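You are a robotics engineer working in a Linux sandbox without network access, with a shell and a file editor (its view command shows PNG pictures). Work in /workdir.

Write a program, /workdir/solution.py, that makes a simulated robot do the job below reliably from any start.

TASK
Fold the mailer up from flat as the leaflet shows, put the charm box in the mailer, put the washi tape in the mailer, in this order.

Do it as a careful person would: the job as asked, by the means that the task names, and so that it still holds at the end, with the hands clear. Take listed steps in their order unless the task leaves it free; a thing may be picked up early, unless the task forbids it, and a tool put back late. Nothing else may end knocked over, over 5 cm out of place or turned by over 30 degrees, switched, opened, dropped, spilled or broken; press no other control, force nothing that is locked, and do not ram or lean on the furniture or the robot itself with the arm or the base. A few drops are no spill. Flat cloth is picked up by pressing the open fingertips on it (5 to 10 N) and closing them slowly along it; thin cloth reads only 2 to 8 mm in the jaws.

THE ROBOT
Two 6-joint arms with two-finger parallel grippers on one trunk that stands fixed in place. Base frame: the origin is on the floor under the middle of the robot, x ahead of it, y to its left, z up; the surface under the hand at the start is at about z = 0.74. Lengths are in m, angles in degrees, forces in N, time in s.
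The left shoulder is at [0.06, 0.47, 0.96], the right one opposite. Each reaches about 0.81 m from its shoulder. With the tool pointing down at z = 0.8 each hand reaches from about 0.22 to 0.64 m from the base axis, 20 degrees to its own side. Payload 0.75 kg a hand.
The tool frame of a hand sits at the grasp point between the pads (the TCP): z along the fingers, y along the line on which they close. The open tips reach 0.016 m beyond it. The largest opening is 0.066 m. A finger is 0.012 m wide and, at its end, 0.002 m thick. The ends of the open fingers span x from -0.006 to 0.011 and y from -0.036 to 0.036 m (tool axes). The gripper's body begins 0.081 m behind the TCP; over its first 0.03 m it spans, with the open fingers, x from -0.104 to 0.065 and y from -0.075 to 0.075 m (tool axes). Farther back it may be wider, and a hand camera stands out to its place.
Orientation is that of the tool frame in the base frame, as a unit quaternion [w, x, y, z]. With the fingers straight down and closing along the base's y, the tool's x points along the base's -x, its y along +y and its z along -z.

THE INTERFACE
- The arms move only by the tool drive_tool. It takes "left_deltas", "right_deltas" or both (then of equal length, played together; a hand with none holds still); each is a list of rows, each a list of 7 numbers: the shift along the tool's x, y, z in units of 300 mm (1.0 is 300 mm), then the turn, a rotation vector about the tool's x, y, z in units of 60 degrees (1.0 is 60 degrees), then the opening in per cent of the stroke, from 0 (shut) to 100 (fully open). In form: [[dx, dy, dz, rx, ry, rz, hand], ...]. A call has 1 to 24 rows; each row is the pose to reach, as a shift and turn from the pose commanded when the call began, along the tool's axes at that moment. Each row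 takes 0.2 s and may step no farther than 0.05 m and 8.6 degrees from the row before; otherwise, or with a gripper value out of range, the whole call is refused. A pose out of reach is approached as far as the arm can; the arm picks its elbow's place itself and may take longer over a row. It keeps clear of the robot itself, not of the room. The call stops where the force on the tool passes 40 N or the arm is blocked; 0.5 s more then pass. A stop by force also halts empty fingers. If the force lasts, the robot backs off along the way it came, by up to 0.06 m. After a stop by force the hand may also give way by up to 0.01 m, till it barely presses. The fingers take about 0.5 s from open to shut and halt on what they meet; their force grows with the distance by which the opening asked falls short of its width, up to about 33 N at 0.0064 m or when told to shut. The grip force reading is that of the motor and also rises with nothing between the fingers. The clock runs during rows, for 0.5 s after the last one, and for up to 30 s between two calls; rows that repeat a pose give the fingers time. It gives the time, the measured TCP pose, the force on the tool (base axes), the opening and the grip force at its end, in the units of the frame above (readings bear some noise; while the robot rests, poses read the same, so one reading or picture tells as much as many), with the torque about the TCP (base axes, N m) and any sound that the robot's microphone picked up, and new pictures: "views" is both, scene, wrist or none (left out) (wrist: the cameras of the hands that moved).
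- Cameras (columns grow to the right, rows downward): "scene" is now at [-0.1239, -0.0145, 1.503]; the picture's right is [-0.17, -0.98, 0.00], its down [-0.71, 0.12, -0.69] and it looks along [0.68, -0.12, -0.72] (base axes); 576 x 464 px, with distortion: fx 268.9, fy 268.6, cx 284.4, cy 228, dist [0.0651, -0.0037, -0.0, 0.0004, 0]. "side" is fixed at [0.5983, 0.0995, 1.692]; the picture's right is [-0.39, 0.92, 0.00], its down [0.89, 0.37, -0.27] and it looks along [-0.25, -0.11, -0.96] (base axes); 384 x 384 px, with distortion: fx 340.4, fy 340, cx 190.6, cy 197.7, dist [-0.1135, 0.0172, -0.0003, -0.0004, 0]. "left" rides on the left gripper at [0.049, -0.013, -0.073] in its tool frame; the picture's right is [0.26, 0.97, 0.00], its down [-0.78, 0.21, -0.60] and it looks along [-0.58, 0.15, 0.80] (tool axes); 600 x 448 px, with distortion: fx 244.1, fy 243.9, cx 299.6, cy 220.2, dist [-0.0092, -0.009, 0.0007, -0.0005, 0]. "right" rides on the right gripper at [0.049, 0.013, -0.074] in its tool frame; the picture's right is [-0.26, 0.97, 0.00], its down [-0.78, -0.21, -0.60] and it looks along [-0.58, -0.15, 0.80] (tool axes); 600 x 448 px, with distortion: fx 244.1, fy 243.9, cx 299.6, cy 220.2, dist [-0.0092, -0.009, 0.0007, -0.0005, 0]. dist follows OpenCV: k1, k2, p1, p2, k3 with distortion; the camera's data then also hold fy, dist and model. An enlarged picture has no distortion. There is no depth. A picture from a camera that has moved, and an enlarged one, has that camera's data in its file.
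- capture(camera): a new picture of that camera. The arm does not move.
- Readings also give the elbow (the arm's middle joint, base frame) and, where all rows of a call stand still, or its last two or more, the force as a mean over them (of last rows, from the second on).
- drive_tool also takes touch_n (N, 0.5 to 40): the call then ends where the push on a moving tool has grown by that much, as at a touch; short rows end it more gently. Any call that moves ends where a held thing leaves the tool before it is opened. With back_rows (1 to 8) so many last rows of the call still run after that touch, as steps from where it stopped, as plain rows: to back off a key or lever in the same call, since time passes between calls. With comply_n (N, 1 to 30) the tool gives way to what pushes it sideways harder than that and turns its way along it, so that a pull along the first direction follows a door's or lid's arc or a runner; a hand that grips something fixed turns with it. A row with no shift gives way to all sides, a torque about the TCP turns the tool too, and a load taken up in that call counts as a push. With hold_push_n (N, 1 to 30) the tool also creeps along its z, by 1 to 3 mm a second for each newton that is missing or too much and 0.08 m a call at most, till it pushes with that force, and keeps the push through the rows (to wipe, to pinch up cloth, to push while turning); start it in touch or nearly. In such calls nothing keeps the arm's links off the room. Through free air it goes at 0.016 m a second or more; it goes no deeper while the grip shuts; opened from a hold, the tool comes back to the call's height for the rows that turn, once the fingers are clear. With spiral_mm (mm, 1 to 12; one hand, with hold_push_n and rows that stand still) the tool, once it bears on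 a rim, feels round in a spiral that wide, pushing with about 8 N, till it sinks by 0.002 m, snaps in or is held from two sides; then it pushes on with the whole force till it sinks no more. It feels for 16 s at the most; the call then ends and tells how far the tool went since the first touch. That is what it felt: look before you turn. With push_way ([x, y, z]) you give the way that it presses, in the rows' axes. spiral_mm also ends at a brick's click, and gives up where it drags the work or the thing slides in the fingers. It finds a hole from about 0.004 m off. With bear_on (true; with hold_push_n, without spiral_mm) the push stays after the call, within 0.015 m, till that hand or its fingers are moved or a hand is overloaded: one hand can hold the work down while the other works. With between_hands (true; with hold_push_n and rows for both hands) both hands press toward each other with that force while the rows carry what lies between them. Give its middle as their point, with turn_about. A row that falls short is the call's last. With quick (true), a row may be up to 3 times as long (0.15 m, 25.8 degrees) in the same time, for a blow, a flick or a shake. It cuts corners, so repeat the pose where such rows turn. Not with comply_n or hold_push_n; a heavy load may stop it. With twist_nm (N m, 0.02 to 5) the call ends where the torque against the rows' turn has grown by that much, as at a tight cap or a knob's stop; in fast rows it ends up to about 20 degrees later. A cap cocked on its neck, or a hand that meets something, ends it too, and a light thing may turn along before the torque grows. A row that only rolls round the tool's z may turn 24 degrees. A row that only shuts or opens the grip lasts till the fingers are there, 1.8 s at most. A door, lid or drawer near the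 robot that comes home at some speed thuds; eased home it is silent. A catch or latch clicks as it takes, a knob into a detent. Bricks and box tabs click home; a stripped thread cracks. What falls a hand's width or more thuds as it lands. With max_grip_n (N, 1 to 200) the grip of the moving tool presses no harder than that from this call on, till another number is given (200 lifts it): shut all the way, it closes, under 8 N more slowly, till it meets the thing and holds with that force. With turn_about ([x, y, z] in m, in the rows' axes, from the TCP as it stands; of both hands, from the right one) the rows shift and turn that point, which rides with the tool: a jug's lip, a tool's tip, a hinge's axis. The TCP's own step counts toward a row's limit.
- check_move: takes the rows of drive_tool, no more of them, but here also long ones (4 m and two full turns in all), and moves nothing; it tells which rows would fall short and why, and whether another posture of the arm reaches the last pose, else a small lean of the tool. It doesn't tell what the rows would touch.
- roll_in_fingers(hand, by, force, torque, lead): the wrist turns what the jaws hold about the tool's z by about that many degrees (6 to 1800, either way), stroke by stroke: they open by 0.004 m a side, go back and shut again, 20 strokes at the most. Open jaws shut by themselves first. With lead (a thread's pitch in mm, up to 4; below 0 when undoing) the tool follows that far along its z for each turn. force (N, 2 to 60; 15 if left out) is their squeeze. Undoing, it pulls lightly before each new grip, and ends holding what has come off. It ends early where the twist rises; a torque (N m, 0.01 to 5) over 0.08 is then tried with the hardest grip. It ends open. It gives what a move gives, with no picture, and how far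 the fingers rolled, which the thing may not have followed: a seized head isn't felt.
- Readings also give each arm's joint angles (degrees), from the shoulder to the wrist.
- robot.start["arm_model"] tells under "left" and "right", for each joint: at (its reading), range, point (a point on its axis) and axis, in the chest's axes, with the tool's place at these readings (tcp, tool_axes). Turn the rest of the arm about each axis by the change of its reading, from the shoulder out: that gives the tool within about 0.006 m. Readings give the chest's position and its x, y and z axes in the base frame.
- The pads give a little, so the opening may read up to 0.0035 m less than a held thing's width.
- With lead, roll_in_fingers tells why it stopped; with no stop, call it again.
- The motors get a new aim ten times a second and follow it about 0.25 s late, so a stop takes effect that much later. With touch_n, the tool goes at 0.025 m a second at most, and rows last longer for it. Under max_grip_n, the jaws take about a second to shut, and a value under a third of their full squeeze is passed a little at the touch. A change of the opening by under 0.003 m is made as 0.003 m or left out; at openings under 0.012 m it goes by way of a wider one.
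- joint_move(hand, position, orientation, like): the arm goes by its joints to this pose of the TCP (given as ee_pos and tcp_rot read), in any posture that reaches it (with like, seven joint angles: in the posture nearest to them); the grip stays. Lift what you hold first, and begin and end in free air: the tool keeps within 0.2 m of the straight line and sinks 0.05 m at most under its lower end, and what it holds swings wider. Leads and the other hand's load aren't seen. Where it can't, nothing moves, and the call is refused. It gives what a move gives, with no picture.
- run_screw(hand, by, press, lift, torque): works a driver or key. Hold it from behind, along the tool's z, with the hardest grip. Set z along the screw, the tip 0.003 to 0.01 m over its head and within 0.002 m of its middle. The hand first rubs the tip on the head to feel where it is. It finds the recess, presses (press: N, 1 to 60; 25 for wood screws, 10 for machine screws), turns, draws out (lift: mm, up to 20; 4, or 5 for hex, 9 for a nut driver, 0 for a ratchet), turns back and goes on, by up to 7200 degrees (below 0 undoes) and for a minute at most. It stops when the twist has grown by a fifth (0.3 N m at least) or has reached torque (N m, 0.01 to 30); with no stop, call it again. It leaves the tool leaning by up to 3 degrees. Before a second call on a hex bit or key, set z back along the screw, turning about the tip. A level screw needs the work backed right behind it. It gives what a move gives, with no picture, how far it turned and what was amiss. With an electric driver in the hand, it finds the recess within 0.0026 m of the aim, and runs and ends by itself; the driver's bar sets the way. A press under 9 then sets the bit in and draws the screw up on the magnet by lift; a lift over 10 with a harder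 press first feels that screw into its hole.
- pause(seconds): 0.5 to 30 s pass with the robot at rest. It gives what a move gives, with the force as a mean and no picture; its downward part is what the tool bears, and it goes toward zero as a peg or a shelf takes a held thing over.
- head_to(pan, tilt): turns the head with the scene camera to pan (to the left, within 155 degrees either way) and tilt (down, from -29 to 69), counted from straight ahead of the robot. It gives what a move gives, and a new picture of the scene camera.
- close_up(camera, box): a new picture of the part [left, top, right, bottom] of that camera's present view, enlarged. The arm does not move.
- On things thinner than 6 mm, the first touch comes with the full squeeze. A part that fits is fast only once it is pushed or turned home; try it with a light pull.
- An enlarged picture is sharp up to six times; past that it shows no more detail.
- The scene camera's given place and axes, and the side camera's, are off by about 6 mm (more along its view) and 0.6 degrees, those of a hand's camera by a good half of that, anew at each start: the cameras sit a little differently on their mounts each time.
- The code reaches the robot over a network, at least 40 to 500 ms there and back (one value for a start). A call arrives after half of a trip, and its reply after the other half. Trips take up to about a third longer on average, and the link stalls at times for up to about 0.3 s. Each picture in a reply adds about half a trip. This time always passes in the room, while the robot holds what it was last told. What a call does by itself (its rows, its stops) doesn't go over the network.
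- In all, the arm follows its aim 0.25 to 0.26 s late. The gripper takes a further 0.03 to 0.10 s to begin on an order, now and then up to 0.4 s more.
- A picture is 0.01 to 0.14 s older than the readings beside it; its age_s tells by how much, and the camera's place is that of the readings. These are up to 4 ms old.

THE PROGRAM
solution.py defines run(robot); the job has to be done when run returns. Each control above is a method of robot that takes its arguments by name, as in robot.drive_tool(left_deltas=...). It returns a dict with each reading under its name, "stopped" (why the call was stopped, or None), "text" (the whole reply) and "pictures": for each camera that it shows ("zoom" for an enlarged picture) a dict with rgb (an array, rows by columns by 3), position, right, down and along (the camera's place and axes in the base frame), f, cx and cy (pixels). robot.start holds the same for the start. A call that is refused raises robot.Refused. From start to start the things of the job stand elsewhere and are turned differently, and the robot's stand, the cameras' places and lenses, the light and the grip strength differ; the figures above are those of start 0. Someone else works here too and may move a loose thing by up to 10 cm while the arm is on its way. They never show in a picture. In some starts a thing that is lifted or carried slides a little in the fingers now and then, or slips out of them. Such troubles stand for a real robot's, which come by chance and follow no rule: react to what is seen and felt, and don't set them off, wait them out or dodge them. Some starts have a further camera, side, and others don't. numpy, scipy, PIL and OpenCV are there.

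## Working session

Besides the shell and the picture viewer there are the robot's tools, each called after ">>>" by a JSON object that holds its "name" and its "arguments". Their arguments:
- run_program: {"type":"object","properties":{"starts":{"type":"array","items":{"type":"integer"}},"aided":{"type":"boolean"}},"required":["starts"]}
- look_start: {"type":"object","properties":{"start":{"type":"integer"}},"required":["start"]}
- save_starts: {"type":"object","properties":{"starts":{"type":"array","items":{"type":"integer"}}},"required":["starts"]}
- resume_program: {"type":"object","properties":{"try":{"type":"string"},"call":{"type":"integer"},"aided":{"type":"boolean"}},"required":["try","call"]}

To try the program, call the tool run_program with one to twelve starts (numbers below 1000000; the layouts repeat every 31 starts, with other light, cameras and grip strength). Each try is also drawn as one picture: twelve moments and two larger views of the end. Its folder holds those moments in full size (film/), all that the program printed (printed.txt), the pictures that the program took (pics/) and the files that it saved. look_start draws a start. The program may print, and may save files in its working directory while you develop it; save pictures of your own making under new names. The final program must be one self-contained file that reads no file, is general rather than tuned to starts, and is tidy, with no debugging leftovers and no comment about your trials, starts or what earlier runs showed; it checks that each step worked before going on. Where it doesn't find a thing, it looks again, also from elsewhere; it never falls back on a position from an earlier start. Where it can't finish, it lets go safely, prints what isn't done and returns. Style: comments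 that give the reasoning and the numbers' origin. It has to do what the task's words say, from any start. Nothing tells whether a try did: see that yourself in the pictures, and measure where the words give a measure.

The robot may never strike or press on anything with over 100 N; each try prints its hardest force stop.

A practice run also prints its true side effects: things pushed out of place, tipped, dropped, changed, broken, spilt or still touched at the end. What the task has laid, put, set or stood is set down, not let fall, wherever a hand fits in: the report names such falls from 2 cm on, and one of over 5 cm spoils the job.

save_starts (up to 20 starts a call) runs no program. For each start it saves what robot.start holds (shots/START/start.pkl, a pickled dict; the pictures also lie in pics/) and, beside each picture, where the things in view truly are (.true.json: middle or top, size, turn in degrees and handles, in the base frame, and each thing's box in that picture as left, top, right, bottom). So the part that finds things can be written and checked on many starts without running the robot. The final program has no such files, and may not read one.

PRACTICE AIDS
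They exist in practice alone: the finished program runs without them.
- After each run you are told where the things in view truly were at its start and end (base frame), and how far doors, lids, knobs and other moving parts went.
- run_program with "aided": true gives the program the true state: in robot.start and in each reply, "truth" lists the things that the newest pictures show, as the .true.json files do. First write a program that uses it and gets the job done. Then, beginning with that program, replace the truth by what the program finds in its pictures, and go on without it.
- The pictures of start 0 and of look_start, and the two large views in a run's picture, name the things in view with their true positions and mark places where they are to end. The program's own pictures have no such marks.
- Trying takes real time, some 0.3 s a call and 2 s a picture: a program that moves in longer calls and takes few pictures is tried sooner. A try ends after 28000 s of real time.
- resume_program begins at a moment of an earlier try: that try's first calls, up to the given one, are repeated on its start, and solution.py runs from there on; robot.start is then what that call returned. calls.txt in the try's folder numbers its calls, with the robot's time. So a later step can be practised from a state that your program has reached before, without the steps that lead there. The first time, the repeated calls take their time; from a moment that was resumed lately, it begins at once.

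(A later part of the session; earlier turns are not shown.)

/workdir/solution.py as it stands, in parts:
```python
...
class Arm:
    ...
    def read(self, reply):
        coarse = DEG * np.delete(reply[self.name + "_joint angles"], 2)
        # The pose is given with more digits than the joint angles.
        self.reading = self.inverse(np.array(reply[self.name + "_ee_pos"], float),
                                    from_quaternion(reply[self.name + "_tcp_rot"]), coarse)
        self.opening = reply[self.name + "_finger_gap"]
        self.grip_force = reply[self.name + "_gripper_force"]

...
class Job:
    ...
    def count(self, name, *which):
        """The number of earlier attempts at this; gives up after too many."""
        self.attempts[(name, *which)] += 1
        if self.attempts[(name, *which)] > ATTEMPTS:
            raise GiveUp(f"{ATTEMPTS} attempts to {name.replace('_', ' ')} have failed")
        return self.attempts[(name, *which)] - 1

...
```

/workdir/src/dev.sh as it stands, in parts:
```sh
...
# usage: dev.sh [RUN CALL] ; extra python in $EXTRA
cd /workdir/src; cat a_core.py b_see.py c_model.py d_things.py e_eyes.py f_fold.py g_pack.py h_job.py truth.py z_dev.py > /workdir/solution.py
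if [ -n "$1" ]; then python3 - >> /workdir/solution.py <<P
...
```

```bash
cd /workdir/src; sed -n 1285,1303p /workdir/solution.py; python3 - <<'E'
import re
s=open('/workdir/solution.py').read()
print([s[:m.start()].count('\n')+1 for m in re.finditer(r'\n{4,}',s)])
s=re.sub(r'\n{4,}','\n\n\n',s)
open('/workdir/solution.py','w').write(s)
E
python3 -m py_compile /workdir/solution.py; cp /workdir/solution.py /workdir/src/final_v1.py; python3 -m pyflakes /workdir/solution.py 2>&1 | head; md5sum /workdir/solution.py
```

```text
            self.work([astride(end, max(arm.opening + 0.004, 0.014))], wait=2)
        # Wide open, the jaws cannot take a wall along that springs back.
        self.work([astride(end, STROKE), astride(end, STROKE, HOVER + 0.02)], step=0.03, max_grip_n=200)
        self.end()
        return [{("side", end): 90, ("curl", end): 180}, {("side", end): 47, ("curl", end): 100}]

    def lock_side_wall(self, end, attempt):
        """For a wall that stays rolled, though its tabs have not clicked."""
        self.begin(end, astride(end, STROKE), (0, 0.045), 14)
        return self.clinch(end)


# ---------------------------------------------------------------- carrying

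GRIP = 12               # ample for things of some grams, and gentle on card
GRIP_HEIGHT = 0.006     # of the fingertips over what the thing stands on
OVER_WALLS = 0.088      # a lift that clears the walls by 2 cm, should the thing slide in the fingers


[548]
python3.13: No module named pyflakes
0381923628af35db9346427489b924c3  /workdir/solution.py
```

>>> {"name": "run_program", "arguments": {"starts": [20,21,22,23,24,25], "aided": false}}

```text
start 20: the program ran to its end; ended at 649 s after 307 calls; force stops 0; side effects: none; picture: runs/076_start20/film.png
truly, at the start (base frame, m): mailer middle [0.46, -0.024, 0.741], turned 83.0 degrees; charm box middle [0.459, 0.307, 0.753], turned -72.0 degrees; mailer inside top [0.456, -0.023, 0.743], turned 83.0 degrees; washi tape middle [0.675, -0.238, 0.75], turned 95.0 degrees; mailer right back ear middle [0.381, 0.122, 0.741], turned to 0.0 degrees (shut 90.0, open 0.0); mailer right wall top middle [0.482, 0.15, 0.741], turned to 0.0 degrees (shut 90.0, open 0.0); mailer right inner wall middle [0.486, 0.184, 0.741], turned to 0.0 degrees (shut 90.0, open 0.0); mailer right outer wall middle [0.477, 0.115, 0.741], turned to 0.0 degrees (shut 90.0, open 0.0); mailer back wall middle [0.362, -0.011, 0.741], turned to 0.0 degrees (shut 90.0, open 0.0); mailer right front ear middle [0.572, 0.098, 0.741], turned to 0.0 degrees (shut 90.0, open 0.0); mailer front wall middle [0.557, -0.036, 0.741], turned to 0.0 degrees (shut 90.0, open 0.0); mailer left back ear middle [0.347, -0.145, 0.741], turned to 0.0 degrees (shut 90.0, open 0.0); mailer left outer wall middle [0.442, -0.163, 0.741], turned to 0.0 degrees (shut 90.0, open 0.0); mailer left wall top middle [0.437, -0.197, 0.741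], turned to 0.0 degrees (shut 90.0, open 0.0); mailer left front ear middle [0.538, -0.17, 0.741], turned to 0.0 degrees (shut 90.0, open 0.0)
truly, at the end (base frame, m): mailer middle [0.456, 0.004, 0.741], turned 83.0 degrees; charm box middle [0.461, 0.034, 0.756], turned -8.0 degrees; mailer inside top [0.452, 0.004, 0.743], turned 83.0 degrees; washi tape middle [0.449, -0.04, 0.753], turned 146.0 degrees; mailer left wall top middle [0.443, -0.101, 0.805], turned to 80.3 degrees (shut 90.0, open 0.0); mailer right wall top middle [0.469, 0.108, 0.805], turned to 80.3 degrees (shut 90.0, open 0.0); mailer right back ear middle [0.433, 0.113, 0.772], turned to 89.6 degrees (shut 90.0, open 0.0); mailer left outer wall middle [0.442, -0.104, 0.773], turned to 89.6 degrees (shut 90.0, open 0.0); mailer left back ear middle [0.407, -0.096, 0.772], turned to 89.6 degrees (shut 90.0, open 0.0); mailer left inner wall middle [0.443, -0.097, 0.775], turned to 99.0 degrees (shut 90.0, open 0.0); mailer right outer wall middle [0.47, 0.111, 0.773], turned to 89.6 degrees (shut 90.0, open 0.0); mailer right inner wall middle [0.469, 0.104, 0.775], turned to 98.9 degrees (shut 90.0, open 0.0); mailer left front ear middle [0.479, -0.105, 0.772], turned to 89.6 degrees (shut 90.0, open 0.0); mailer right front ear middle [0.506, 0.103, 0.772], turned to 89.6 degrees (shut 90.0, open 0.0); mailer back wall middle [0.39, 0.012, 0.773], turned to 90.2 degrees (shut 90.0, open 0.0); mailer front wall middle [0.522, -0.005, 0.773], turned to 89.2 degrees (shut 90.0, open 0.0)
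truly, parts that move: mailer right back ear turns from 90 (shut) to 0 (open) degrees: 0 at the start, -77.3 to 172 on the way, 89.6 at the end; mailer right wall top turns from 90 (shut) to 0 (open) degrees: 0 at the start, 0 to 99.3 on the way, 80.3 at the end; mailer right inner wall turns from 90 (shut) to 0 (open) degrees: 0 at the start, -0.1 to 110.2 on the way, 98.9 at the end; mailer right outer wall turns from 90 (shut) to 0 (open) degrees: 0 at the start, -1.7 to 90.4 on the way, 89.6 at the end; mailer back wall turns from 90 (shut) to 0 (open) degrees: 0 at the start, -0.1 to 161.1 on the way, 90.2 at the end; mailer right front ear turns from 90 (shut) to 0 (open) degrees: 0 at the start, -75.5 to 172 on the way, 89.6 at the end; mailer front wall turns from 90 (shut) to 0 (open) degrees: 0 at the start, 0 to 160.5 on the way, 89.2 at the end; mailer left back ear turns from 90 (shut) to 0 (open) degrees: 0 at the start, -77.3 to 172 on the way, 89.6 at the end
The mailer is folded, and the charm box and the washi tape are in it.

start 21: the program ran to its end; ended at 785 s after 321 calls; force stops 1, the hardest at 40 N; side effects: none; picture: runs/076_start21/film.png
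truly, at the start (base frame, m): mailer middle [0.49, -0.059, 0.741], turned -68.0 degrees; charm box middle [0.406, 0.315, 0.753], turned -57.0 degrees; mailer inside top [0.494, -0.057, 0.743], turned -68.0 degrees; washi tape middle [0.333, -0.348, 0.75], turned -24.0 degrees; mailer right front ear middle [0.452, -0.22, 0.741], turned to 0.0 degrees (shut 90.0, open 0.0); mailer front wall middle [0.4, -0.096, 0.741], turned to 0.0 degrees (shut 90.0, open 0.0); mailer right outer wall middle [0.544, -0.188, 0.741], turned to 0.0 degrees (shut 90.0, open 0.0); mailer left front ear middle [0.35, 0.03, 0.741], turned to 0.0 degrees (shut 90.0, open 0.0); mailer right wall top middle [0.557, -0.22, 0.741], turned to 0.0 degrees (shut 90.0, open 0.0); mailer left inner wall middle [0.411, 0.135, 0.741], turned to 0.0 degrees (shut 90.0, open 0.0); mailer left wall top middle [0.424, 0.103, 0.741], turned to 0.0 degrees (shut 90.0, open 0.0); mailer right inner wall middle [0.57, -0.252, 0.741], turned to 0.0 degrees (shut 90.0, open 0.0); mailer left outer wall middle [0.437, 0.071, 0.741], turned to 0.0 degrees (shut 90.0, open 0.0); mailer right back ear middle [0.631, -0.147, 0.741], turned to 0.0 degrees (shut 90.0, open 0.0); mailer back wall middle [0.581, -0.021, 0.741], turned to 0.0 degrees (shut 90.0, open 0.0); mailer left back ear middle [0.529, 0.103, 0.741], turned to 0.0 degrees (shut 90.0, open 0.0)
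truly, at the end (base frame, m): mailer middle [0.466, -0.002, 0.741], turned -99.0 degrees; charm box middle [0.469, 0.031, 0.756], turned -9.0 degrees; mailer inside top [0.469, -0.003, 0.743], turned -99.0 degrees; washi tape middle [0.458, -0.037, 0.753], turned 52.0 degrees; mailer left wall top middle [0.481, 0.102, 0.805], turned to 80.0 degrees (shut 90.0, open 0.0); mailer right wall top middle [0.45, -0.106, 0.805], turned to 81.0 degrees (shut 90.0, open 0.0); mailer left front ear middle [0.445, 0.107, 0.771], turned to 89.6 degrees (shut 90.0, open 0.0); mailer left outer wall middle [0.482, 0.105, 0.773], turned to 89.6 degrees (shut 90.0, open 0.0); mailer right outer wall middle [0.449, -0.11, 0.773], turned to 89.6 degrees (shut 90.0, open 0.0); mailer right front ear middle [0.414, -0.101, 0.771], turned to 89.6 degrees (shut 90.0, open 0.0); mailer left inner wall middle [0.481, 0.098, 0.775], turned to 99.2 degrees (shut 90.0, open 0.0); mailer right inner wall middle [0.45, -0.103, 0.775], turned to 98.2 degrees (shut 90.0, open 0.0); mailer right back ear middle [0.486, -0.112, 0.772], turned to 89.6 degrees (shut 90.0, open 0.0); mailer left back ear middle [0.518, 0.096, 0.772], turned to 89.6 degrees (shut 90.0, open 0.0); mailer front wall middle [0.4, 0.008, 0.773], turned to 90.5 degrees (shut 90.0, open 0.0); sequin pot middle [0.58, -0.43, 0.759], turned -90.0 degrees
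truly, parts that move: mailer right front ear turns from 90 (shut) to 0 (open) degrees: 0 at the start, -78.7 to 172 on the way, 89.6 at the end; mailer front wall turns from 90 (shut) to 0 (open) degrees: 0 at the start, -0.1 to 161.4 on the way, 90.5 at the end; mailer right outer wall turns from 90 (shut) to 0 (open) degrees: 0 at the start, 0 to 90.4 on the way, 89.6 at the end; mailer left front ear turns from 90 (shut) to 0 (open) degrees: 0 at the start, -78.8 to 172 on the way, 89.6 at the end; mailer right wall top turns from 90 (shut) to 0 (open) degrees: 0 at the start, 0 to 99.4 on the way, 81 at the end; mailer left inner wall turns from 90 (shut) to 0 (open) degrees: 0 at the start, -0.1 to 109.9 on the way, 99.2 at the end; mailer left wall top turns from 90 (shut) to 0 (open) degrees: 0 at the start, 0 to 98.1 on the way, 80 at the end; mailer right inner wall turns from 90 (shut) to 0 (open) degrees: 0 at the start, -0.1 to 109.8 on the way, 98.2 at the end
fold_wall: stopped in row 6 (right hand): the force on the tool passed its limit at 40 N (the readings are from after the stop); the commanded pose is now the measured one
The mailer is folded, and the charm box and the washi tape are in it.

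start 22: the program ran to its end; ended at 720 s after 340 calls; force stops 0; side effects: none; picture: runs/076_start22/film.png
truly, at the start (base frame, m): mailer middle [0.476, 0.097, 0.741], turned -117.0 degrees; charm box middle [0.44, 0.373, 0.753], turned 74.0 degrees; mailer inside top [0.479, 0.095, 0.743], turned -117.0 degrees; washi tape middle [0.452, -0.286, 0.75], turned 68.0 degrees; mailer right inner wall middle [0.382, -0.09, 0.741], turned to 0.0 degrees (shut 90.0, open 0.0); mailer right wall top middle [0.397, -0.059, 0.741], turned to 0.0 degrees (shut 90.0, open 0.0); mailer right outer wall middle [0.413, -0.028, 0.741], turned to 0.0 degrees (shut 90.0, open 0.0); mailer front wall middle [0.388, 0.141, 0.741], turned to 0.0 degrees (shut 90.0, open 0.0); mailer left front ear middle [0.449, 0.261, 0.741], turned to 0.0 degrees (shut 90.0, open 0.0); mailer right front ear middle [0.329, 0.02, 0.741], turned to 0.0 degrees (shut 90.0, open 0.0); mailer right back ear middle [0.502, -0.067, 0.741], turned to 0.0 degrees (shut 90.0, open 0.0); mailer left outer wall middle [0.538, 0.222, 0.741], turned to 0.0 degrees (shut 90.0, open 0.0); mailer left wall top middle [0.554, 0.253, 0.741], turned to 0.0 degrees (shut 90.0, open 0.0); mailer left inner wall middle [0.569, 0.284, 0.741], turned to 0.0 degrees (shut 90.0, open 0.0); sequin pot middle [0.58, -0.23, 0.759], turned -90.0 degrees; mailer back wall middle [0.563, 0.053, 0.741], turned to 0.0 degrees (shut 90.0, open 0.0)
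truly, at the end (base frame, m): mailer middle [0.456, 0.003, 0.741], turned -97.0 degrees; charm box middle [0.461, 0.028, 0.756], turned 83.0 degrees; mailer inside top [0.46, 0.003, 0.743], turned -97.0 degrees; washi tape middle [0.451, -0.04, 0.753], turned 79.0 degrees; mailer right wall top middle [0.443, -0.101, 0.805], turned to 80.2 degrees (shut 90.0, open 0.0); mailer left wall top middle [0.468, 0.108, 0.805], turned to 80.1 degrees (shut 90.0, open 0.0); mailer left front ear middle [0.432, 0.112, 0.772], turned to 89.6 degrees (shut 90.0, open 0.0); mailer right outer wall middle [0.443, -0.105, 0.773], turned to 89.6 degrees (shut 90.0, open 0.0); mailer left outer wall middle [0.468, 0.111, 0.773], turned to 89.6 degrees (shut 90.0, open 0.0); mailer right front ear middle [0.407, -0.097, 0.772], turned to 89.6 degrees (shut 90.0, open 0.0); mailer right inner wall middle [0.444, -0.098, 0.775], turned to 99.1 degrees (shut 90.0, open 0.0); mailer left inner wall middle [0.468, 0.104, 0.775], turned to 99.1 degrees (shut 90.0, open 0.0); mailer right back ear middle [0.48, -0.106, 0.772], turned to 89.6 degrees (shut 90.0, open 0.0); mailer left back ear middle [0.505, 0.103, 0.772], turned to 89.6 degrees (shut 90.0, open 0.0); sequin pot middle [0.58, -0.23, 0.759], turned -90.0 degrees; mailer front wall middle [0.39, 0.011, 0.773], turned to 90.1 degrees (shut 90.0, open 0.0)
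truly, parts that move: mailer right inner wall turns from 90 (shut) to 0 (open) degrees: 0 at the start, -0.1 to 109.8 on the way, 99.1 at the end; mailer right wall top turns from 90 (shut) to 0 (open) degrees: 0 at the start, 0 to 99.5 on the way, 80.2 at the end; mailer right outer wall turns from 90 (shut) to 0 (open) degrees: 0 at the start, -0.1 to 90.4 on the way, 89.6 at the end; mailer front wall turns from 90 (shut) to 0 (open) degrees: 0 at the start, -0.1 to 160.7 on the way, 90.1 at the end; mailer left front ear turns from 90 (shut) to 0 (open) degrees: 0 at the start, -76.2 to 172 on the way, 89.6 at the end; mailer right front ear turns from 90 (shut) to 0 (open) degrees: 0 at the start, -76.2 to 172 on the way, 89.6 at the end; mailer right back ear turns from 90 (shut) to 0 (open) degrees: 0 at the start, -77.5 to 172 on the way, 89.6 at the end; mailer left outer wall turns from 90 (shut) to 0 (open) degrees: 0 at the start, -2.9 to 90.1 on the way, 89.6 at the end
The mailer is folded, and the charm box and the washi tape are in it.

start 23: the program ran to its end; ended at 664 s after 316 calls; force stops 0; side effects: none; picture: runs/076_start23/film.png
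truly, at the start (base frame, m): mailer middle [0.443, 0.011, 0.741], turned -101.0 degrees; charm box middle [0.568, 0.338, 0.753], turned 105.0 degrees; mailer inside top [0.447, 0.01, 0.743], turned -101.0 degrees; washi tape middle [0.499, -0.292, 0.75], turned -24.0 degrees; mailer right front ear middle [0.323, -0.103, 0.741], turned to 0.0 degrees (shut 90.0, open 0.0); mailer right outer wall middle [0.417, -0.126, 0.741], turned to 0.0 degrees (shut 90.0, open 0.0); mailer right wall top middle [0.41, -0.161, 0.741], turned to 0.0 degrees (shut 90.0, open 0.0); mailer right inner wall middle [0.404, -0.194, 0.741], turned to 0.0 degrees (shut 90.0, open 0.0); mailer left front ear middle [0.374, 0.162, 0.741], turned to 0.0 degrees (shut 90.0, open 0.0); mailer front wall middle [0.347, 0.03, 0.741], turned to 0.0 degrees (shut 90.0, open 0.0); mailer left wall top middle [0.477, 0.183, 0.741], turned to 0.0 degrees (shut 90.0, open 0.0); mailer left inner wall middle [0.483, 0.216, 0.741], turned to 0.0 degrees (shut 90.0, open 0.0); mailer left outer wall middle [0.47, 0.148, 0.741], turned to 0.0 degrees (shut 90.0, open 0.0); mailer right back ear middle [0.513, -0.14, 0.741], turned to 0.0 degrees (shut 90.0, open 0.0); mailer back wall middle [0.54, -0.008, 0.741], turned to 0.0 degrees (shut 90.0, open 0.0); mailer left back ear middle [0.564, 0.125, 0.741], turned to 0.0 degrees (shut 90.0, open 0.0)
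truly, at the end (base frame, m): mailer middle [0.465, 0.001, 0.741], turned -98.0 degrees; charm box middle [0.47, 0.029, 0.756], turned 172.0 degrees; mailer inside top [0.469, 0.0, 0.743], turned -98.0 degrees; washi tape middle [0.459, -0.039, 0.753], turned 51.0 degrees; mailer right wall top middle [0.45, -0.104, 0.805], turned to 80.2 degrees (shut 90.0, open 0.0); mailer left wall top middle [0.48, 0.105, 0.805], turned to 80.4 degrees (shut 90.0, open 0.0); mailer left front ear middle [0.444, 0.11, 0.772], turned to 89.6 degrees (shut 90.0, open 0.0); mailer right outer wall middle [0.45, -0.107, 0.773], turned to 89.6 degrees (shut 90.0, open 0.0); mailer right front ear middle [0.414, -0.098, 0.772], turned to 89.6 degrees (shut 90.0, open 0.0); mailer right inner wall middle [0.451, -0.1, 0.775], turned to 99.0 degrees (shut 90.0, open 0.0); mailer left outer wall middle [0.481, 0.108, 0.773], turned to 89.6 degrees (shut 90.0, open 0.0); mailer left inner wall middle [0.48, 0.101, 0.775], turned to 98.9 degrees (shut 90.0, open 0.0); mailer right back ear middle [0.487, -0.109, 0.772], turned to 89.6 degrees (shut 90.0, open 0.0); mailer left back ear middle [0.517, 0.099, 0.772], turned to 89.6 degrees (shut 90.0, open 0.0); sequin pot middle [0.58, -0.33, 0.759], turned -90.0 degrees; mailer front wall middle [0.4, 0.01, 0.773], turned to 90.3 degrees (shut 90.0, open 0.0)
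truly, parts that move: mailer right front ear turns from 90 (shut) to 0 (open) degrees: 0 at the start, -76.6 to 172 on the way, 89.6 at the end; mailer right outer wall turns from 90 (shut) to 0 (open) degrees: 0 at the start, 0 to 90.4 on the way, 89.6 at the end; mailer right wall top turns from 90 (shut) to 0 (open) degrees: 0 at the start, 0 to 99.3 on the way, 80.2 at the end; mailer right inner wall turns from 90 (shut) to 0 (open) degrees: 0 at the start, -0.1 to 109.3 on the way, 99 at the end; mailer left front ear turns from 90 (shut) to 0 (open) degrees: 0 at the start, -76.6 to 172 on the way, 89.6 at the end; mailer front wall turns from 90 (shut) to 0 (open) degrees: 0 at the start, -0.1 to 160.8 on the way, 90.3 at the end; mailer left wall top turns from 90 (shut) to 0 (open) degrees: 0 at the start, 0 to 99.3 on the way, 80.4 at the end; mailer left inner wall turns from 90 (shut) to 0 (open) degrees: 0 at the start, -0.1 to 110.1 on the way, 98.9 at the end
The mailer is folded, and the charm box and the washi tape are in it.

start 24: the program ran to its end; ended at 770 s after 313 calls; force stops 2, the hardest at 40 N; side effects: none; picture: runs/076_start24/film.png
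truly, at the start (base frame, m): mailer middle [0.496, -0.03, 0.741], turned 106.0 degrees; charm box middle [0.481, 0.348, 0.753], turned -113.0 degrees; mailer inside top [0.493, -0.031, 0.743], turned 106.0 degrees; washi tape middle [0.421, -0.467, 0.75], turned -106.0 degrees; mailer right back ear middle [0.366, 0.073, 0.741], turned to 0.0 degrees (shut 90.0, open 0.0); mailer right inner wall middle [0.439, 0.171, 0.741], turned to 0.0 degrees (shut 90.0, open 0.0); mailer right wall top middle [0.448, 0.138, 0.741], turned to 0.0 degrees (shut 90.0, open 0.0); mailer back wall middle [0.402, -0.057, 0.741], turned to 0.0 degrees (shut 90.0, open 0.0); mailer right outer wall middle [0.458, 0.105, 0.741], turned to 0.0 degrees (shut 90.0, open 0.0); mailer left back ear middle [0.44, -0.186, 0.741], turned to 0.0 degrees (shut 90.0, open 0.0); mailer right front ear middle [0.552, 0.126, 0.741], turned to 0.0 degrees (shut 90.0, open 0.0); mailer left outer wall middle [0.535, -0.164, 0.741], turned to 0.0 degrees (shut 90.0, open 0.0); mailer left wall top middle [0.544, -0.198, 0.741], turned to 0.0 degrees (shut 90.0, open 0.0); mailer left inner wall middle [0.554, -0.231, 0.741], turned to 0.0 degrees (shut 90.0, open 0.0); mailer front wall middle [0.591, -0.003, 0.741], turned to 0.0 degrees (shut 90.0, open 0.0); sequin pot middle [0.53, -0.38, 0.759], turned -90.0 degrees
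truly, at the end (base frame, m): mailer middle [0.469, -0.003, 0.741], turned 80.0 degrees; charm box middle [0.473, 0.027, 0.756], turned -100.0 degrees; mailer inside top [0.465, -0.002, 0.743], turned 80.0 degrees; washi tape middle [0.463, -0.044, 0.753], turned -81.0 degrees; mailer left wall top middle [0.451, -0.106, 0.805], turned to 80.1 degrees (shut 90.0, open 0.0); mailer right wall top middle [0.486, 0.101, 0.805], turned to 80.3 degrees (shut 90.0, open 0.0); mailer right back ear middle [0.451, 0.107, 0.772], turned to 89.6 degrees (shut 90.0, open 0.0); mailer left outer wall middle [0.451, -0.11, 0.773], turned to 89.6 degrees (shut 90.0, open 0.0); mailer left back ear middle [0.416, -0.1, 0.772], turned to 89.6 degrees (shut 90.0, open 0.0); mailer left inner wall middle [0.452, -0.103, 0.775], turned to 99.1 degrees (shut 90.0, open 0.0); mailer right outer wall middle [0.487, 0.104, 0.773], turned to 89.6 degrees (shut 90.0, open 0.0); mailer right inner wall middle [0.486, 0.097, 0.775], turned to 98.9 degrees (shut 90.0, open 0.0); mailer left front ear middle [0.488, -0.113, 0.772], turned to 89.6 degrees (shut 90.0, open 0.0); mailer right front ear middle [0.523, 0.095, 0.772], turned to 89.6 degrees (shut 90.0, open 0.0); sequin pot middle [0.53, -0.38, 0.759], turned -90.0 degrees; mailer back wall middle [0.404, 0.008, 0.773], turned to 90.4 degrees (shut 90.0, open 0.0)
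truly, parts that move: mailer right back ear turns from 90 (shut) to 0 (open) degrees: 0 at the start, -78.7 to 172 on the way, 89.6 at the end; mailer right inner wall turns from 90 (shut) to 0 (open) degrees: 0 at the start, -0.2 to 110.8 on the way, 98.9 at the end; mailer right wall top turns from 90 (shut) to 0 (open) degrees: 0 at the start, 0 to 98.5 on the way, 80.3 at the end; mailer back wall turns from 90 (shut) to 0 (open) degrees: 0 at the start, -0.1 to 161.5 on the way, 90.4 at the end; mailer right outer wall turns from 90 (shut) to 0 (open) degrees: 0 at the start, -3.5 to 90 on the way, 89.6 at the end; mailer left back ear turns from 90 (shut) to 0 (open) degrees: 0 at the start, -76.7 to 172 on the way, 89.6 at the end; mailer right front ear turns from 90 (shut) to 0 (open) degrees: 0 at the start, -76.8 to 172 on the way, 89.6 at the end; mailer left outer wall turns from 90 (shut) to 0 (open) degrees: 0 at the start, 0 to 90.4 on the way, 89.6 at the end
fold_wall: stopped in row 8 (right hand): the force on the tool passed its limit at 40 N (the readings are from after the stop); the commanded pose is now the measured one
fold_wall: stopped in row 8 (right hand): the force on the tool passed its limit at 40 N (the readings are from after the stop); the commanded pose is now the measured one
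The mailer is folded, and the charm box and the washi tape are in it.

start 25: the program ran to its end; ended at 657 s after 320 calls; force stops 1, the hardest at 40 N; side effects: none; picture: runs/076_start25/film.png
truly, at the start (base frame, m): mailer middle [0.447, 0.005, 0.741], turned -62.0 degrees; charm box middle [0.508, 0.291, 0.753], turned 44.0 degrees; mailer inside top [0.451, 0.007, 0.743], turned -62.0 degrees; washi tape middle [0.404, -0.298, 0.75], turned 27.0 degrees; mailer left wall top middle [0.365, 0.159, 0.741], turned to 0.0 degrees (shut 90.0, open 0.0); mailer left outer wall middle [0.381, 0.129, 0.741], turned to 0.0 degrees (shut 90.0, open 0.0); mailer left inner wall middle [0.349, 0.19, 0.741], turned to 0.0 degrees (shut 90.0, open 0.0); mailer left back ear middle [0.469, 0.17, 0.741], turned to 0.0 degrees (shut 90.0, open 0.0); mailer left front ear middle [0.298, 0.078, 0.741], turned to 0.0 degrees (shut 90.0, open 0.0); mailer back wall middle [0.534, 0.051, 0.741], turned to 0.0 degrees (shut 90.0, open 0.0); mailer front wall middle [0.361, -0.041, 0.741], turned to 0.0 degrees (shut 90.0, open 0.0); mailer right front ear middle [0.425, -0.159, 0.741], turned to 0.0 degrees (shut 90.0, open 0.0); mailer right outer wall middle [0.513, -0.118, 0.741], turned to 0.0 degrees (shut 90.0, open 0.0); mailer right wall top middle [0.53, -0.149, 0.741], turned to 0.0 degrees (shut 90.0, open 0.0); mailer right inner wall middle [0.546, -0.179, 0.741], turned to 0.0 degrees (shut 90.0, open 0.0); leaflet middle [0.734, 0.061, 0.873], turned -90.0 degrees
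truly, at the end (base frame, m): mailer middle [0.462, 0.001, 0.741], turned -97.0 degrees; charm box middle [0.465, 0.03, 0.756], turned 83.0 degrees; mailer inside top [0.466, 0.0, 0.743], turned -97.0 degrees; washi tape middle [0.458, -0.041, 0.753], turned 72.0 degrees; mailer right wall top middle [0.449, -0.104, 0.805], turned to 80.2 degrees (shut 90.0, open 0.0); mailer left wall top middle [0.475, 0.105, 0.805], turned to 80.5 degrees (shut 90.0, open 0.0); mailer left front ear middle [0.439, 0.11, 0.772], turned to 89.6 degrees (shut 90.0, open 0.0); mailer right outer wall middle [0.449, -0.107, 0.773], turned to 89.6 degrees (shut 90.0, open 0.0); mailer right inner wall middle [0.449, -0.1, 0.775], turned to 99.1 degrees (shut 90.0, open 0.0); mailer left outer wall middle [0.475, 0.108, 0.773], turned to 89.6 degrees (shut 90.0, open 0.0); mailer left inner wall middle [0.474, 0.101, 0.775], turned to 98.7 degrees (shut 90.0, open 0.0); mailer right back ear middle [0.486, -0.108, 0.772], turned to 89.6 degrees (shut 90.0, open 0.0); mailer left back ear middle [0.512, 0.101, 0.772], turned to 89.6 degrees (shut 90.0, open 0.0); sequin pot middle [0.58, -0.33, 0.759], turned -90.0 degrees; mailer front wall middle [0.396, 0.009, 0.773], turned to 90.3 degrees (shut 90.0, open 0.0); mailer back wall middle [0.528, -0.007, 0.773], turned to 89.2 degrees (shut 90.0, open 0.0)
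truly, parts that move: mailer left wall top turns from 90 (shut) to 0 (open) degrees: 0 at the start, 0 to 99.6 on the way, 80.5 at the end; mailer left outer wall turns from 90 (shut) to 0 (open) degrees: 0 at the start, -3.1 to 90.4 on the way, 89.6 at the end; mailer left inner wall turns from 90 (shut) to 0 (open) degrees: 0 at the start, -0.2 to 110.1 on the way, 98.7 at the end; mailer left back ear turns from 90 (shut) to 0 (open) degrees: 0 at the start, -76 to 172 on the way, 89.6 at the end; mailer left front ear turns from 90 (shut) to 0 (open) degrees: 0 at the start, -74.1 to 172 on the way, 89.6 at the end; mailer back wall turns from 90 (shut) to 0 (open) degrees: 0 at the start, 0 to 160.7 on the way, 89.2 at the end; mailer front wall turns from 90 (shut) to 0 (open) degrees: 0 at the start, -0.1 to 160.1 on the way, 90.3 at the end; mailer right front ear turns from 90 (shut) to 0 (open) degrees: 0 at the start, -74.1 to 172 on the way, 89.6 at the end
fold_wall: stopped in row 3 (right hand): the force on the tool passed its limit at 40 N (the readings are from after the stop); the commanded pose is now the measured one
The mailer is folded, and the charm box and the washi tape are in it.
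```

>>> {"name": "run_program", "arguments": {"starts": [26,27,28,29,30], "aided": false}}

```text
start 26: the program ran to its end; ended at 654 s after 294 calls; force stops 0; side effects: none; picture: runs/077_start26/film.png
truly, at the start (base frame, m): mailer middle [0.429, 0.033, 0.741], turned 65.0 degrees; charm box middle [0.574, 0.365, 0.753], turned 68.0 degrees; mailer inside top [0.426, 0.034, 0.743], turned 65.0 degrees; washi tape middle [0.432, -0.418, 0.75], turned -78.0 degrees; mailer left wall top middle [0.356, -0.126, 0.741], turned to 0.0 degrees (shut 90.0, open 0.0); mailer left outer wall middle [0.371, -0.094, 0.741], turned to 0.0 degrees (shut 90.0, open 0.0); mailer left inner wall middle [0.342, -0.157, 0.741], turned to 0.0 degrees (shut 90.0, open 0.0); mailer left back ear middle [0.285, -0.049, 0.741], turned to 0.0 degrees (shut 90.0, open 0.0); mailer left front ear middle [0.461, -0.13, 0.741], turned to 0.0 degrees (shut 90.0, open 0.0); mailer back wall middle [0.34, 0.074, 0.741], turned to 0.0 degrees (shut 90.0, open 0.0); mailer front wall middle [0.518, -0.008, 0.741], turned to 0.0 degrees (shut 90.0, open 0.0); mailer right back ear middle [0.398, 0.196, 0.741], turned to 0.0 degrees (shut 90.0, open 0.0); mailer right outer wall middle [0.488, 0.16, 0.741], turned to 0.0 degrees (shut 90.0, open 0.0); mailer right wall top middle [0.502, 0.192, 0.741], turned to 0.0 degrees (shut 90.0, open 0.0); mailer right front ear middle [0.574, 0.115, 0.741], turned to 0.0 degrees (shut 90.0, open 0.0); sequin pot middle [0.53, -0.38, 0.759], turned -90.0 degrees
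truly, at the end (base frame, m): mailer middle [0.454, 0.017, 0.741], turned 83.0 degrees; charm box middle [0.457, 0.045, 0.756], turned 83.0 degrees; mailer inside top [0.45, 0.017, 0.743], turned 83.0 degrees; washi tape middle [0.447, -0.022, 0.753], turned -39.0 degrees; mailer right wall top middle [0.466, 0.121, 0.805], turned to 80.4 degrees (shut 90.0, open 0.0); mailer left wall top middle [0.441, -0.088, 0.805], turned to 80.1 degrees (shut 90.0, open 0.0); mailer right back ear middle [0.43, 0.125, 0.772], turned to 89.6 degrees (shut 90.0, open 0.0); mailer right outer wall middle [0.466, 0.125, 0.773], turned to 89.6 degrees (shut 90.0, open 0.0); mailer right inner wall middle [0.465, 0.118, 0.775], turned to 98.8 degrees (shut 90.0, open 0.0); mailer left outer wall middle [0.441, -0.091, 0.773], turned to 89.6 degrees (shut 90.0, open 0.0); mailer left back ear middle [0.405, -0.083, 0.772], turned to 89.6 degrees (shut 90.0, open 0.0); mailer left inner wall middle [0.442, -0.084, 0.775], turned to 99.1 degrees (shut 90.0, open 0.0); mailer left front ear middle [0.478, -0.092, 0.772], turned to 89.6 degrees (shut 90.0, open 0.0); mailer right front ear middle [0.502, 0.117, 0.772], turned to 89.6 degrees (shut 90.0, open 0.0); sequin pot middle [0.53, -0.38, 0.759], turned -90.0 degrees; mailer back wall middle [0.388, 0.025, 0.773], turned to 90.2 degrees (shut 90.0, open 0.0)
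truly, parts that move: mailer left wall top turns from 90 (shut) to 0 (open) degrees: 0 at the start, 0 to 99.4 on the way, 80.1 at the end; mailer left outer wall turns from 90 (shut) to 0 (open) degrees: 0 at the start, -0.1 to 90.4 on the way, 89.6 at the end; mailer left inner wall turns from 90 (shut) to 0 (open) degrees: 0 at the start, -0.1 to 107.9 on the way, 99.1 at the end; mailer left back ear turns from 90 (shut) to 0 (open) degrees: 0 at the start, -77.5 to 172 on the way, 89.6 at the end; mailer left front ear turns from 90 (shut) to 0 (open) degrees: 0 at the start, -77 to 172 on the way, 89.6 at the end; mailer back wall turns from 90 (shut) to 0 (open) degrees: 0 at the start, -0.1 to 161.1 on the way, 90.2 at the end; mailer front wall turns from 90 (shut) to 0 (open) degrees: 0 at the start, 0 to 161 on the way, 89.2 at the end; mailer right back ear turns from 90 (shut) to 0 (open) degrees: 0 at the start, -77.5 to 172 on the way, 89.6 at the end
The mailer is folded, and the charm box and the washi tape are in it.

start 27: the program ran to its end; ended at 682 s after 331 calls; force stops 1, the hardest at 40 N; side effects: none; picture: runs/077_start27/film.png
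truly, at the start (base frame, m): mailer middle [0.473, -0.011, 0.741], turned 101.0 degrees; charm box middle [0.457, 0.327, 0.753], turned 65.0 degrees; mailer inside top [0.469, -0.012, 0.743], turned 101.0 degrees; washi tape middle [0.423, -0.332, 0.75], turned -56.0 degrees; mailer left back ear middle [0.403, -0.162, 0.741], turned to 0.0 degrees (shut 90.0, open 0.0); mailer right back ear middle [0.352, 0.103, 0.741], turned to 0.0 degrees (shut 90.0, open 0.0); mailer left outer wall middle [0.499, -0.148, 0.741], turned to 0.0 degrees (shut 90.0, open 0.0); mailer left wall top middle [0.506, -0.182, 0.741], turned to 0.0 degrees (shut 90.0, open 0.0); mailer left inner wall middle [0.512, -0.216, 0.741], turned to 0.0 degrees (shut 90.0, open 0.0); mailer back wall middle [0.376, -0.03, 0.741], turned to 0.0 degrees (shut 90.0, open 0.0); mailer right wall top middle [0.439, 0.161, 0.741], turned to 0.0 degrees (shut 90.0, open 0.0); mailer right outer wall middle [0.446, 0.127, 0.741], turned to 0.0 degrees (shut 90.0, open 0.0); mailer right inner wall middle [0.433, 0.195, 0.741], turned to 0.0 degrees (shut 90.0, open 0.0); mailer left front ear middle [0.593, -0.125, 0.741], turned to 0.0 degrees (shut 90.0, open 0.0); sequin pot middle [0.58, -0.33, 0.759], turned -90.0 degrees; mailer right front ear middle [0.542, 0.14, 0.741], turned to 0.0 degrees (shut 90.0, open 0.0)
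truly, at the end (base frame, m): mailer middle [0.467, 0.026, 0.741], turned 84.0 degrees; charm box middle [0.472, 0.054, 0.756], turned 84.0 degrees; mailer inside top [0.463, 0.026, 0.743], turned 84.0 degrees; washi tape middle [0.461, -0.014, 0.753], turned -9.0 degrees; mailer right wall top middle [0.477, 0.131, 0.805], turned to 80.4 degrees (shut 90.0, open 0.0); mailer left wall top middle [0.456, -0.079, 0.805], turned to 80.1 degrees (shut 90.0, open 0.0); mailer right back ear middle [0.44, 0.134, 0.772], turned to 89.6 degrees (shut 90.0, open 0.0); mailer right outer wall middle [0.477, 0.134, 0.773], turned to 89.6 degrees (shut 90.0, open 0.0); mailer right inner wall middle [0.476, 0.127, 0.775], turned to 98.9 degrees (shut 90.0, open 0.0); mailer left outer wall middle [0.456, -0.082, 0.773], turned to 89.6 degrees (shut 90.0, open 0.0); mailer right front ear middle [0.514, 0.127, 0.772], turned to 89.6 degrees (shut 90.0, open 0.0); mailer left back ear middle [0.42, -0.075, 0.772], turned to 89.6 degrees (shut 90.0, open 0.0); mailer left inner wall middle [0.457, -0.075, 0.775], turned to 99.2 degrees (shut 90.0, open 0.0); mailer left front ear middle [0.493, -0.082, 0.772], turned to 89.6 degrees (shut 90.0, open 0.0); sequin pot middle [0.58, -0.33, 0.759], turned -90.0 degrees; mailer back wall middle [0.4, 0.033, 0.773], turned to 89.9 degrees (shut 90.0, open 0.0)
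truly, parts that move: mailer left back ear turns from 90 (shut) to 0 (open) degrees: 0 at the start, -77.4 to 172 on the way, 89.6 at the end; mailer right back ear turns from 90 (shut) to 0 (open) degrees: 0 at the start, -77.4 to 172 on the way, 89.6 at the end; mailer left outer wall turns from 90 (shut) to 0 (open) degrees: 0 at the start, -0.1 to 90.3 on the way, 89.6 at the end; mailer left wall top turns from 90 (shut) to 0 (open) degrees: 0 at the start, 0 to 98.9 on the way, 80.1 at the end; mailer left inner wall turns from 90 (shut) to 0 (open) degrees: 0 at the start, 0 to 109.4 on the way, 99.2 at the end; mailer back wall turns from 90 (shut) to 0 (open) degrees: 0 at the start, -0.1 to 161.1 on the way, 89.9 at the end; mailer right wall top turns from 90 (shut) to 0 (open) degrees: 0 at the start, 0 to 97.7 on the way, 80.4 at the end; mailer right outer wall turns from 90 (shut) to 0 (open) degrees: 0 at the start, -3.5 to 90 on the way, 89.6 at the end
fold_wall: stopped in row 3 (right hand): the force on the tool passed its limit at 40 N (the readings are from after the stop); the commanded pose is now the measured one
carry: the charm box is not between the fingers
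The mailer is folded, and the charm box and the washi tape are in it.

start 28: the program ran to its end; ended at 688 s after 296 calls; force stops 0; side effects: none; picture: runs/077_start28/film.png
truly, at the start (base frame, m): mailer middle [0.464, 0.031, 0.741], turned -104.0 degrees; charm box middle [0.574, 0.358, 0.753], turned -15.0 degrees; mailer inside top [0.468, 0.03, 0.743], turned -104.0 degrees; washi tape middle [0.357, -0.421, 0.75], turned -74.0 degrees; mailer right front ear middle [0.337, -0.076, 0.741], turned to 0.0 degrees (shut 90.0, open 0.0); mailer right wall top middle [0.421, -0.139, 0.741], turned to 0.0 degrees (shut 90.0, open 0.0); mailer right inner wall middle [0.413, -0.172, 0.741], turned to 0.0 degrees (shut 90.0, open 0.0); mailer right outer wall middle [0.43, -0.105, 0.741], turned to 0.0 degrees (shut 90.0, open 0.0); mailer front wall middle [0.369, 0.055, 0.741], turned to 0.0 degrees (shut 90.0, open 0.0); mailer right back ear middle [0.525, -0.124, 0.741], turned to 0.0 degrees (shut 90.0, open 0.0); mailer back wall middle [0.559, 0.007, 0.741], turned to 0.0 degrees (shut 90.0, open 0.0)
truly, at the end (base frame, m): mailer middle [0.465, 0.004, 0.741], turned -96.0 degrees; charm box middle [0.469, 0.034, 0.756], turned -7.0 degrees; mailer inside top [0.469, 0.003, 0.743], turned -96.0 degrees; washi tape middle [0.459, -0.037, 0.753], turned -52.0 degrees; mailer right wall top middle [0.454, -0.101, 0.805], turned to 80.3 degrees (shut 90.0, open 0.0); mailer left wall top middle [0.477, 0.108, 0.805], turned to 80.2 degrees (shut 90.0, open 0.0); mailer right outer wall middle [0.453, -0.104, 0.773], turned to 89.6 degrees (shut 90.0, open 0.0); mailer left front ear middle [0.441, 0.112, 0.772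], turned to 89.6 degrees (shut 90.0, open 0.0); mailer right front ear middle [0.417, -0.097, 0.772], turned to 89.6 degrees (shut 90.0, open 0.0); mailer right inner wall middle [0.454, -0.097, 0.775], turned to 98.9 degrees (shut 90.0, open 0.0); mailer left outer wall middle [0.478, 0.112, 0.773], turned to 89.6 degrees (shut 90.0, open 0.0); mailer right back ear middle [0.49, -0.105, 0.772], turned to 89.6 degrees (shut 90.0, open 0.0); mailer left inner wall middle [0.477, 0.104, 0.775], turned to 99.0 degrees (shut 90.0, open 0.0); mailer left back ear middle [0.514, 0.104, 0.772], turned to 89.6 degrees (shut 90.0, open 0.0); sequin pot middle [0.58, -0.33, 0.759], turned -90.0 degrees; mailer front wall middle [0.399, 0.011, 0.773], turned to 90.1 degrees (shut 90.0, open 0.0)
truly, parts that move: mailer right front ear turns from 90 (shut) to 0 (open) degrees: 0 at the start, -78 to 172 on the way, 89.6 at the end; mailer right wall top turns from 90 (shut) to 0 (open) degrees: 0 at the start, 0 to 99.4 on the way, 80.3 at the end; mailer right inner wall turns from 90 (shut) to 0 (open) degrees: 0 at the start, 0 to 109.2 on the way, 98.9 at the end; mailer right outer wall turns from 90 (shut) to 0 (open) degrees: 0 at the start, -0.1 to 90.4 on the way, 89.6 at the end; mailer front wall turns from 90 (shut) to 0 (open) degrees: 0 at the start, -0.1 to 161.2 on the way, 90.1 at the end; mailer right back ear turns from 90 (shut) to 0 (open) degrees: 0 at the start, -76.4 to 172 on the way, 89.6 at the end; mailer back wall turns from 90 (shut) to 0 (open) degrees: 0 at the start, 0 to 160.8 on the way, 89.2 at the end; mailer left front ear turns from 90 (shut) to 0 (open) degrees: 0 at the start, -78 to 172 on the way, 89.6 at the end
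The mailer is folded, and the charm box and the washi tape are in it.

start 29: the program ran to its end; ended at 658 s after 311 calls; force stops 0; side effects: none; picture: runs/077_start29/film.png
truly, at the start (base frame, m): mailer middle [0.43, -0.005, 0.741], turned -57.0 degrees; charm box middle [0.496, 0.296, 0.753], turned 160.0 degrees; mailer inside top [0.434, -0.002, 0.743], turned -57.0 degrees; washi tape middle [0.345, -0.224, 0.75], turned -175.0 degrees; mailer left wall top middle [0.336, 0.143, 0.741], turned to 0.0 degrees (shut 90.0, open 0.0); mailer left inner wall middle [0.318, 0.172, 0.741], turned to 0.0 degrees (shut 90.0, open 0.0); mailer left outer wall middle [0.355, 0.113, 0.741], turned to 0.0 degrees (shut 90.0, open 0.0); mailer left back ear middle [0.44, 0.161, 0.741], turned to 0.0 degrees (shut 90.0, open 0.0); mailer front wall middle [0.348, -0.057, 0.741], turned to 0.0 degrees (shut 90.0, open 0.0); mailer right front ear middle [0.421, -0.17, 0.741], turned to 0.0 degrees (shut 90.0, open 0.0); mailer left front ear middle [0.276, 0.057, 0.741], turned to 0.0 degrees (shut 90.0, open 0.0); mailer back wall middle [0.513, 0.048, 0.741], turned to 0.0 degrees (shut 90.0, open 0.0); mailer right outer wall middle [0.506, -0.123, 0.741], turned to 0.0 degrees (shut 90.0, open 0.0); mailer right wall top middle [0.525, -0.152, 0.741], turned to 0.0 degrees (shut 90.0, open 0.0); mailer right inner wall middle [0.543, -0.181, 0.741], turned to 0.0 degrees (shut 90.0, open 0.0); mailer right back ear middle [0.585, -0.066, 0.741], turned to 0.0 degrees (shut 90.0, open 0.0)
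truly, at the end (base frame, m): mailer middle [0.454, 0.003, 0.741], turned -95.0 degrees; charm box middle [0.458, 0.031, 0.756], turned 175.0 degrees; mailer inside top [0.458, 0.003, 0.743], turned -95.0 degrees; washi tape middle [0.453, -0.038, 0.753], turned -126.0 degrees; mailer right wall top middle [0.445, -0.101, 0.805], turned to 80.7 degrees (shut 90.0, open 0.0); mailer left wall top middle [0.464, 0.108, 0.805], turned to 80.1 degrees (shut 90.0, open 0.0); mailer left front ear middle [0.427, 0.111, 0.772], turned to 89.6 degrees (shut 90.0, open 0.0); mailer right outer wall middle [0.445, -0.105, 0.773], turned to 89.6 degrees (shut 90.0, open 0.0); mailer right front ear middle [0.409, -0.098, 0.772], turned to 89.6 degrees (shut 90.0, open 0.0); mailer right inner wall middle [0.446, -0.098, 0.775], turned to 98.5 degrees (shut 90.0, open 0.0); mailer left outer wall middle [0.464, 0.111, 0.773], turned to 89.6 degrees (shut 90.0, open 0.0); mailer left inner wall middle [0.463, 0.104, 0.775], turned to 99.1 degrees (shut 90.0, open 0.0); mailer right back ear middle [0.482, -0.105, 0.772], turned to 89.6 degrees (shut 90.0, open 0.0); mailer left back ear middle [0.5, 0.105, 0.772], turned to 89.6 degrees (shut 90.0, open 0.0); sequin pot middle [0.58, -0.33, 0.759], turned -90.0 degrees; mailer front wall middle [0.388, 0.009, 0.773], turned to 90.4 degrees (shut 90.0, open 0.0)
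truly, parts that move: mailer left wall top turns from 90 (shut) to 0 (open) degrees: 0 at the start, 0 to 98.3 on the way, 80.1 at the end; mailer left inner wall turns from 90 (shut) to 0 (open) degrees: 0 at the start, -0.1 to 110.5 on the way, 99.1 at the end; mailer left outer wall turns from 90 (shut) to 0 (open) degrees: 0 at the start, -2.4 to 90 on the way, 89.6 at the end; mailer left back ear turns from 90 (shut) to 0 (open) degrees: 0 at the start, -76.4 to 172 on the way, 89.6 at the end; mailer front wall turns from 90 (shut) to 0 (open) degrees: 0 at the start, -0.1 to 161.1 on the way, 90.4 at the end; mailer right front ear turns from 90 (shut) to 0 (open) degrees: 0 at the start, -77.6 to 172 on the way, 89.6 at the end; mailer left front ear turns from 90 (shut) to 0 (open) degrees: 0 at the start, -77.6 to 172 on the way, 89.6 at the end; mailer back wall turns from 90 (shut) to 0 (open) degrees: 0 at the start, -0.1 to 160.8 on the way, 89.2 at the end
The mailer is folded, and the charm box and the washi tape are in it.

start 30: the program ran to its end; ended at 734 s after 294 calls; force stops 0; side effects: none; picture: runs/077_start30/film.png
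truly, at the start (base frame, m): mailer middle [0.42, -0.037, 0.741], turned 62.0 degrees; charm box middle [0.612, 0.3, 0.753], turned 118.0 degrees; mailer inside top [0.416, -0.035, 0.743], turned 62.0 degrees; washi tape middle [0.338, -0.348, 0.75], turned 143.0 degrees; mailer left outer wall middle [0.354, -0.16, 0.741], turned to 0.0 degrees (shut 90.0, open 0.0); mailer left wall top middle [0.337, -0.191, 0.741], turned to 0.0 degrees (shut 90.0, open 0.0); mailer left inner wall middle [0.321, -0.221, 0.741], turned to 0.0 degrees (shut 90.0, open 0.0); mailer left front ear middle [0.442, -0.202, 0.741], turned to 0.0 degrees (shut 90.0, open 0.0); mailer left back ear middle [0.271, -0.11, 0.741], turned to 0.0 degrees (shut 90.0, open 0.0); mailer right back ear middle [0.398, 0.128, 0.741], turned to 0.0 degrees (shut 90.0, open 0.0); mailer back wall middle [0.333, 0.009, 0.741], turned to 0.0 degrees (shut 90.0, open 0.0); mailer front wall middle [0.506, -0.083, 0.741], turned to 0.0 degrees (shut 90.0, open 0.0); mailer right outer wall middle [0.486, 0.086, 0.741], turned to 0.0 degrees (shut 90.0, open 0.0); mailer right wall top middle [0.503, 0.117, 0.741], turned to 0.0 degrees (shut 90.0, open 0.0); mailer right inner wall middle [0.519, 0.147, 0.741], turned to 0.0 degrees (shut 90.0, open 0.0); sequin pot middle [0.58, -0.33, 0.759], turned -90.0 degrees
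truly, at the end (base frame, m): mailer middle [0.455, 0.004, 0.741], turned 84.0 degrees; charm box middle [0.455, 0.035, 0.756], turned 173.0 degrees; mailer inside top [0.451, 0.004, 0.743], turned 84.0 degrees; washi tape middle [0.452, -0.034, 0.753], turned -164.0 degrees; mailer left wall top middle [0.443, -0.101, 0.805], turned to 80.1 degrees (shut 90.0, open 0.0); mailer right wall top middle [0.466, 0.108, 0.805], turned to 80.3 degrees (shut 90.0, open 0.0); mailer right back ear middle [0.43, 0.112, 0.772], turned to 89.6 degrees (shut 90.0, open 0.0); mailer left outer wall middle [0.443, -0.104, 0.773], turned to 89.6 degrees (shut 90.0, open 0.0); mailer left back ear middle [0.407, -0.097, 0.772], turned to 89.6 degrees (shut 90.0, open 0.0); mailer left inner wall middle [0.444, -0.097, 0.775], turned to 99.2 degrees (shut 90.0, open 0.0); mailer right outer wall middle [0.466, 0.112, 0.773], turned to 89.6 degrees (shut 90.0, open 0.0); mailer right inner wall middle [0.466, 0.105, 0.775], turned to 99.0 degrees (shut 90.0, open 0.0); mailer left front ear middle [0.48, -0.105, 0.772], turned to 89.6 degrees (shut 90.0, open 0.0); mailer right front ear middle [0.503, 0.104, 0.772], turned to 89.6 degrees (shut 90.0, open 0.0); sequin pot middle [0.58, -0.33, 0.759], turned -90.0 degrees; mailer back wall middle [0.389, 0.011, 0.773], turned to 90.3 degrees (shut 90.0, open 0.0)
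truly, parts that move: mailer left outer wall turns from 90 (shut) to 0 (open) degrees: 0 at the start, -0.1 to 90.3 on the way, 89.6 at the end; mailer left wall top turns from 90 (shut) to 0 (open) degrees: 0 at the start, 0 to 99.1 on the way, 80.1 at the end; mailer left inner wall turns from 90 (shut) to 0 (open) degrees: 0 at the start, 0 to 111.4 on the way, 99.2 at the end; mailer left front ear turns from 90 (shut) to 0 (open) degrees: 0 at the start, -78.2 to 172 on the way, 89.6 at the end; mailer left back ear turns from 90 (shut) to 0 (open) degrees: 0 at the start, -78.3 to 172 on the way, 89.6 at the end; mailer right back ear turns from 90 (shut) to 0 (open) degrees: 0 at the start, -78.3 to 172 on the way, 89.6 at the end; mailer back wall turns from 90 (shut) to 0 (open) degrees: 0 at the start, -0.1 to 161.3 on the way, 90.3 at the end; mailer front wall turns from 90 (shut) to 0 (open) degrees: 0 at the start, 0 to 161.3 on the way, 89.3 at the end
The mailer is folded, and the charm box and the washi tape are in it.
```

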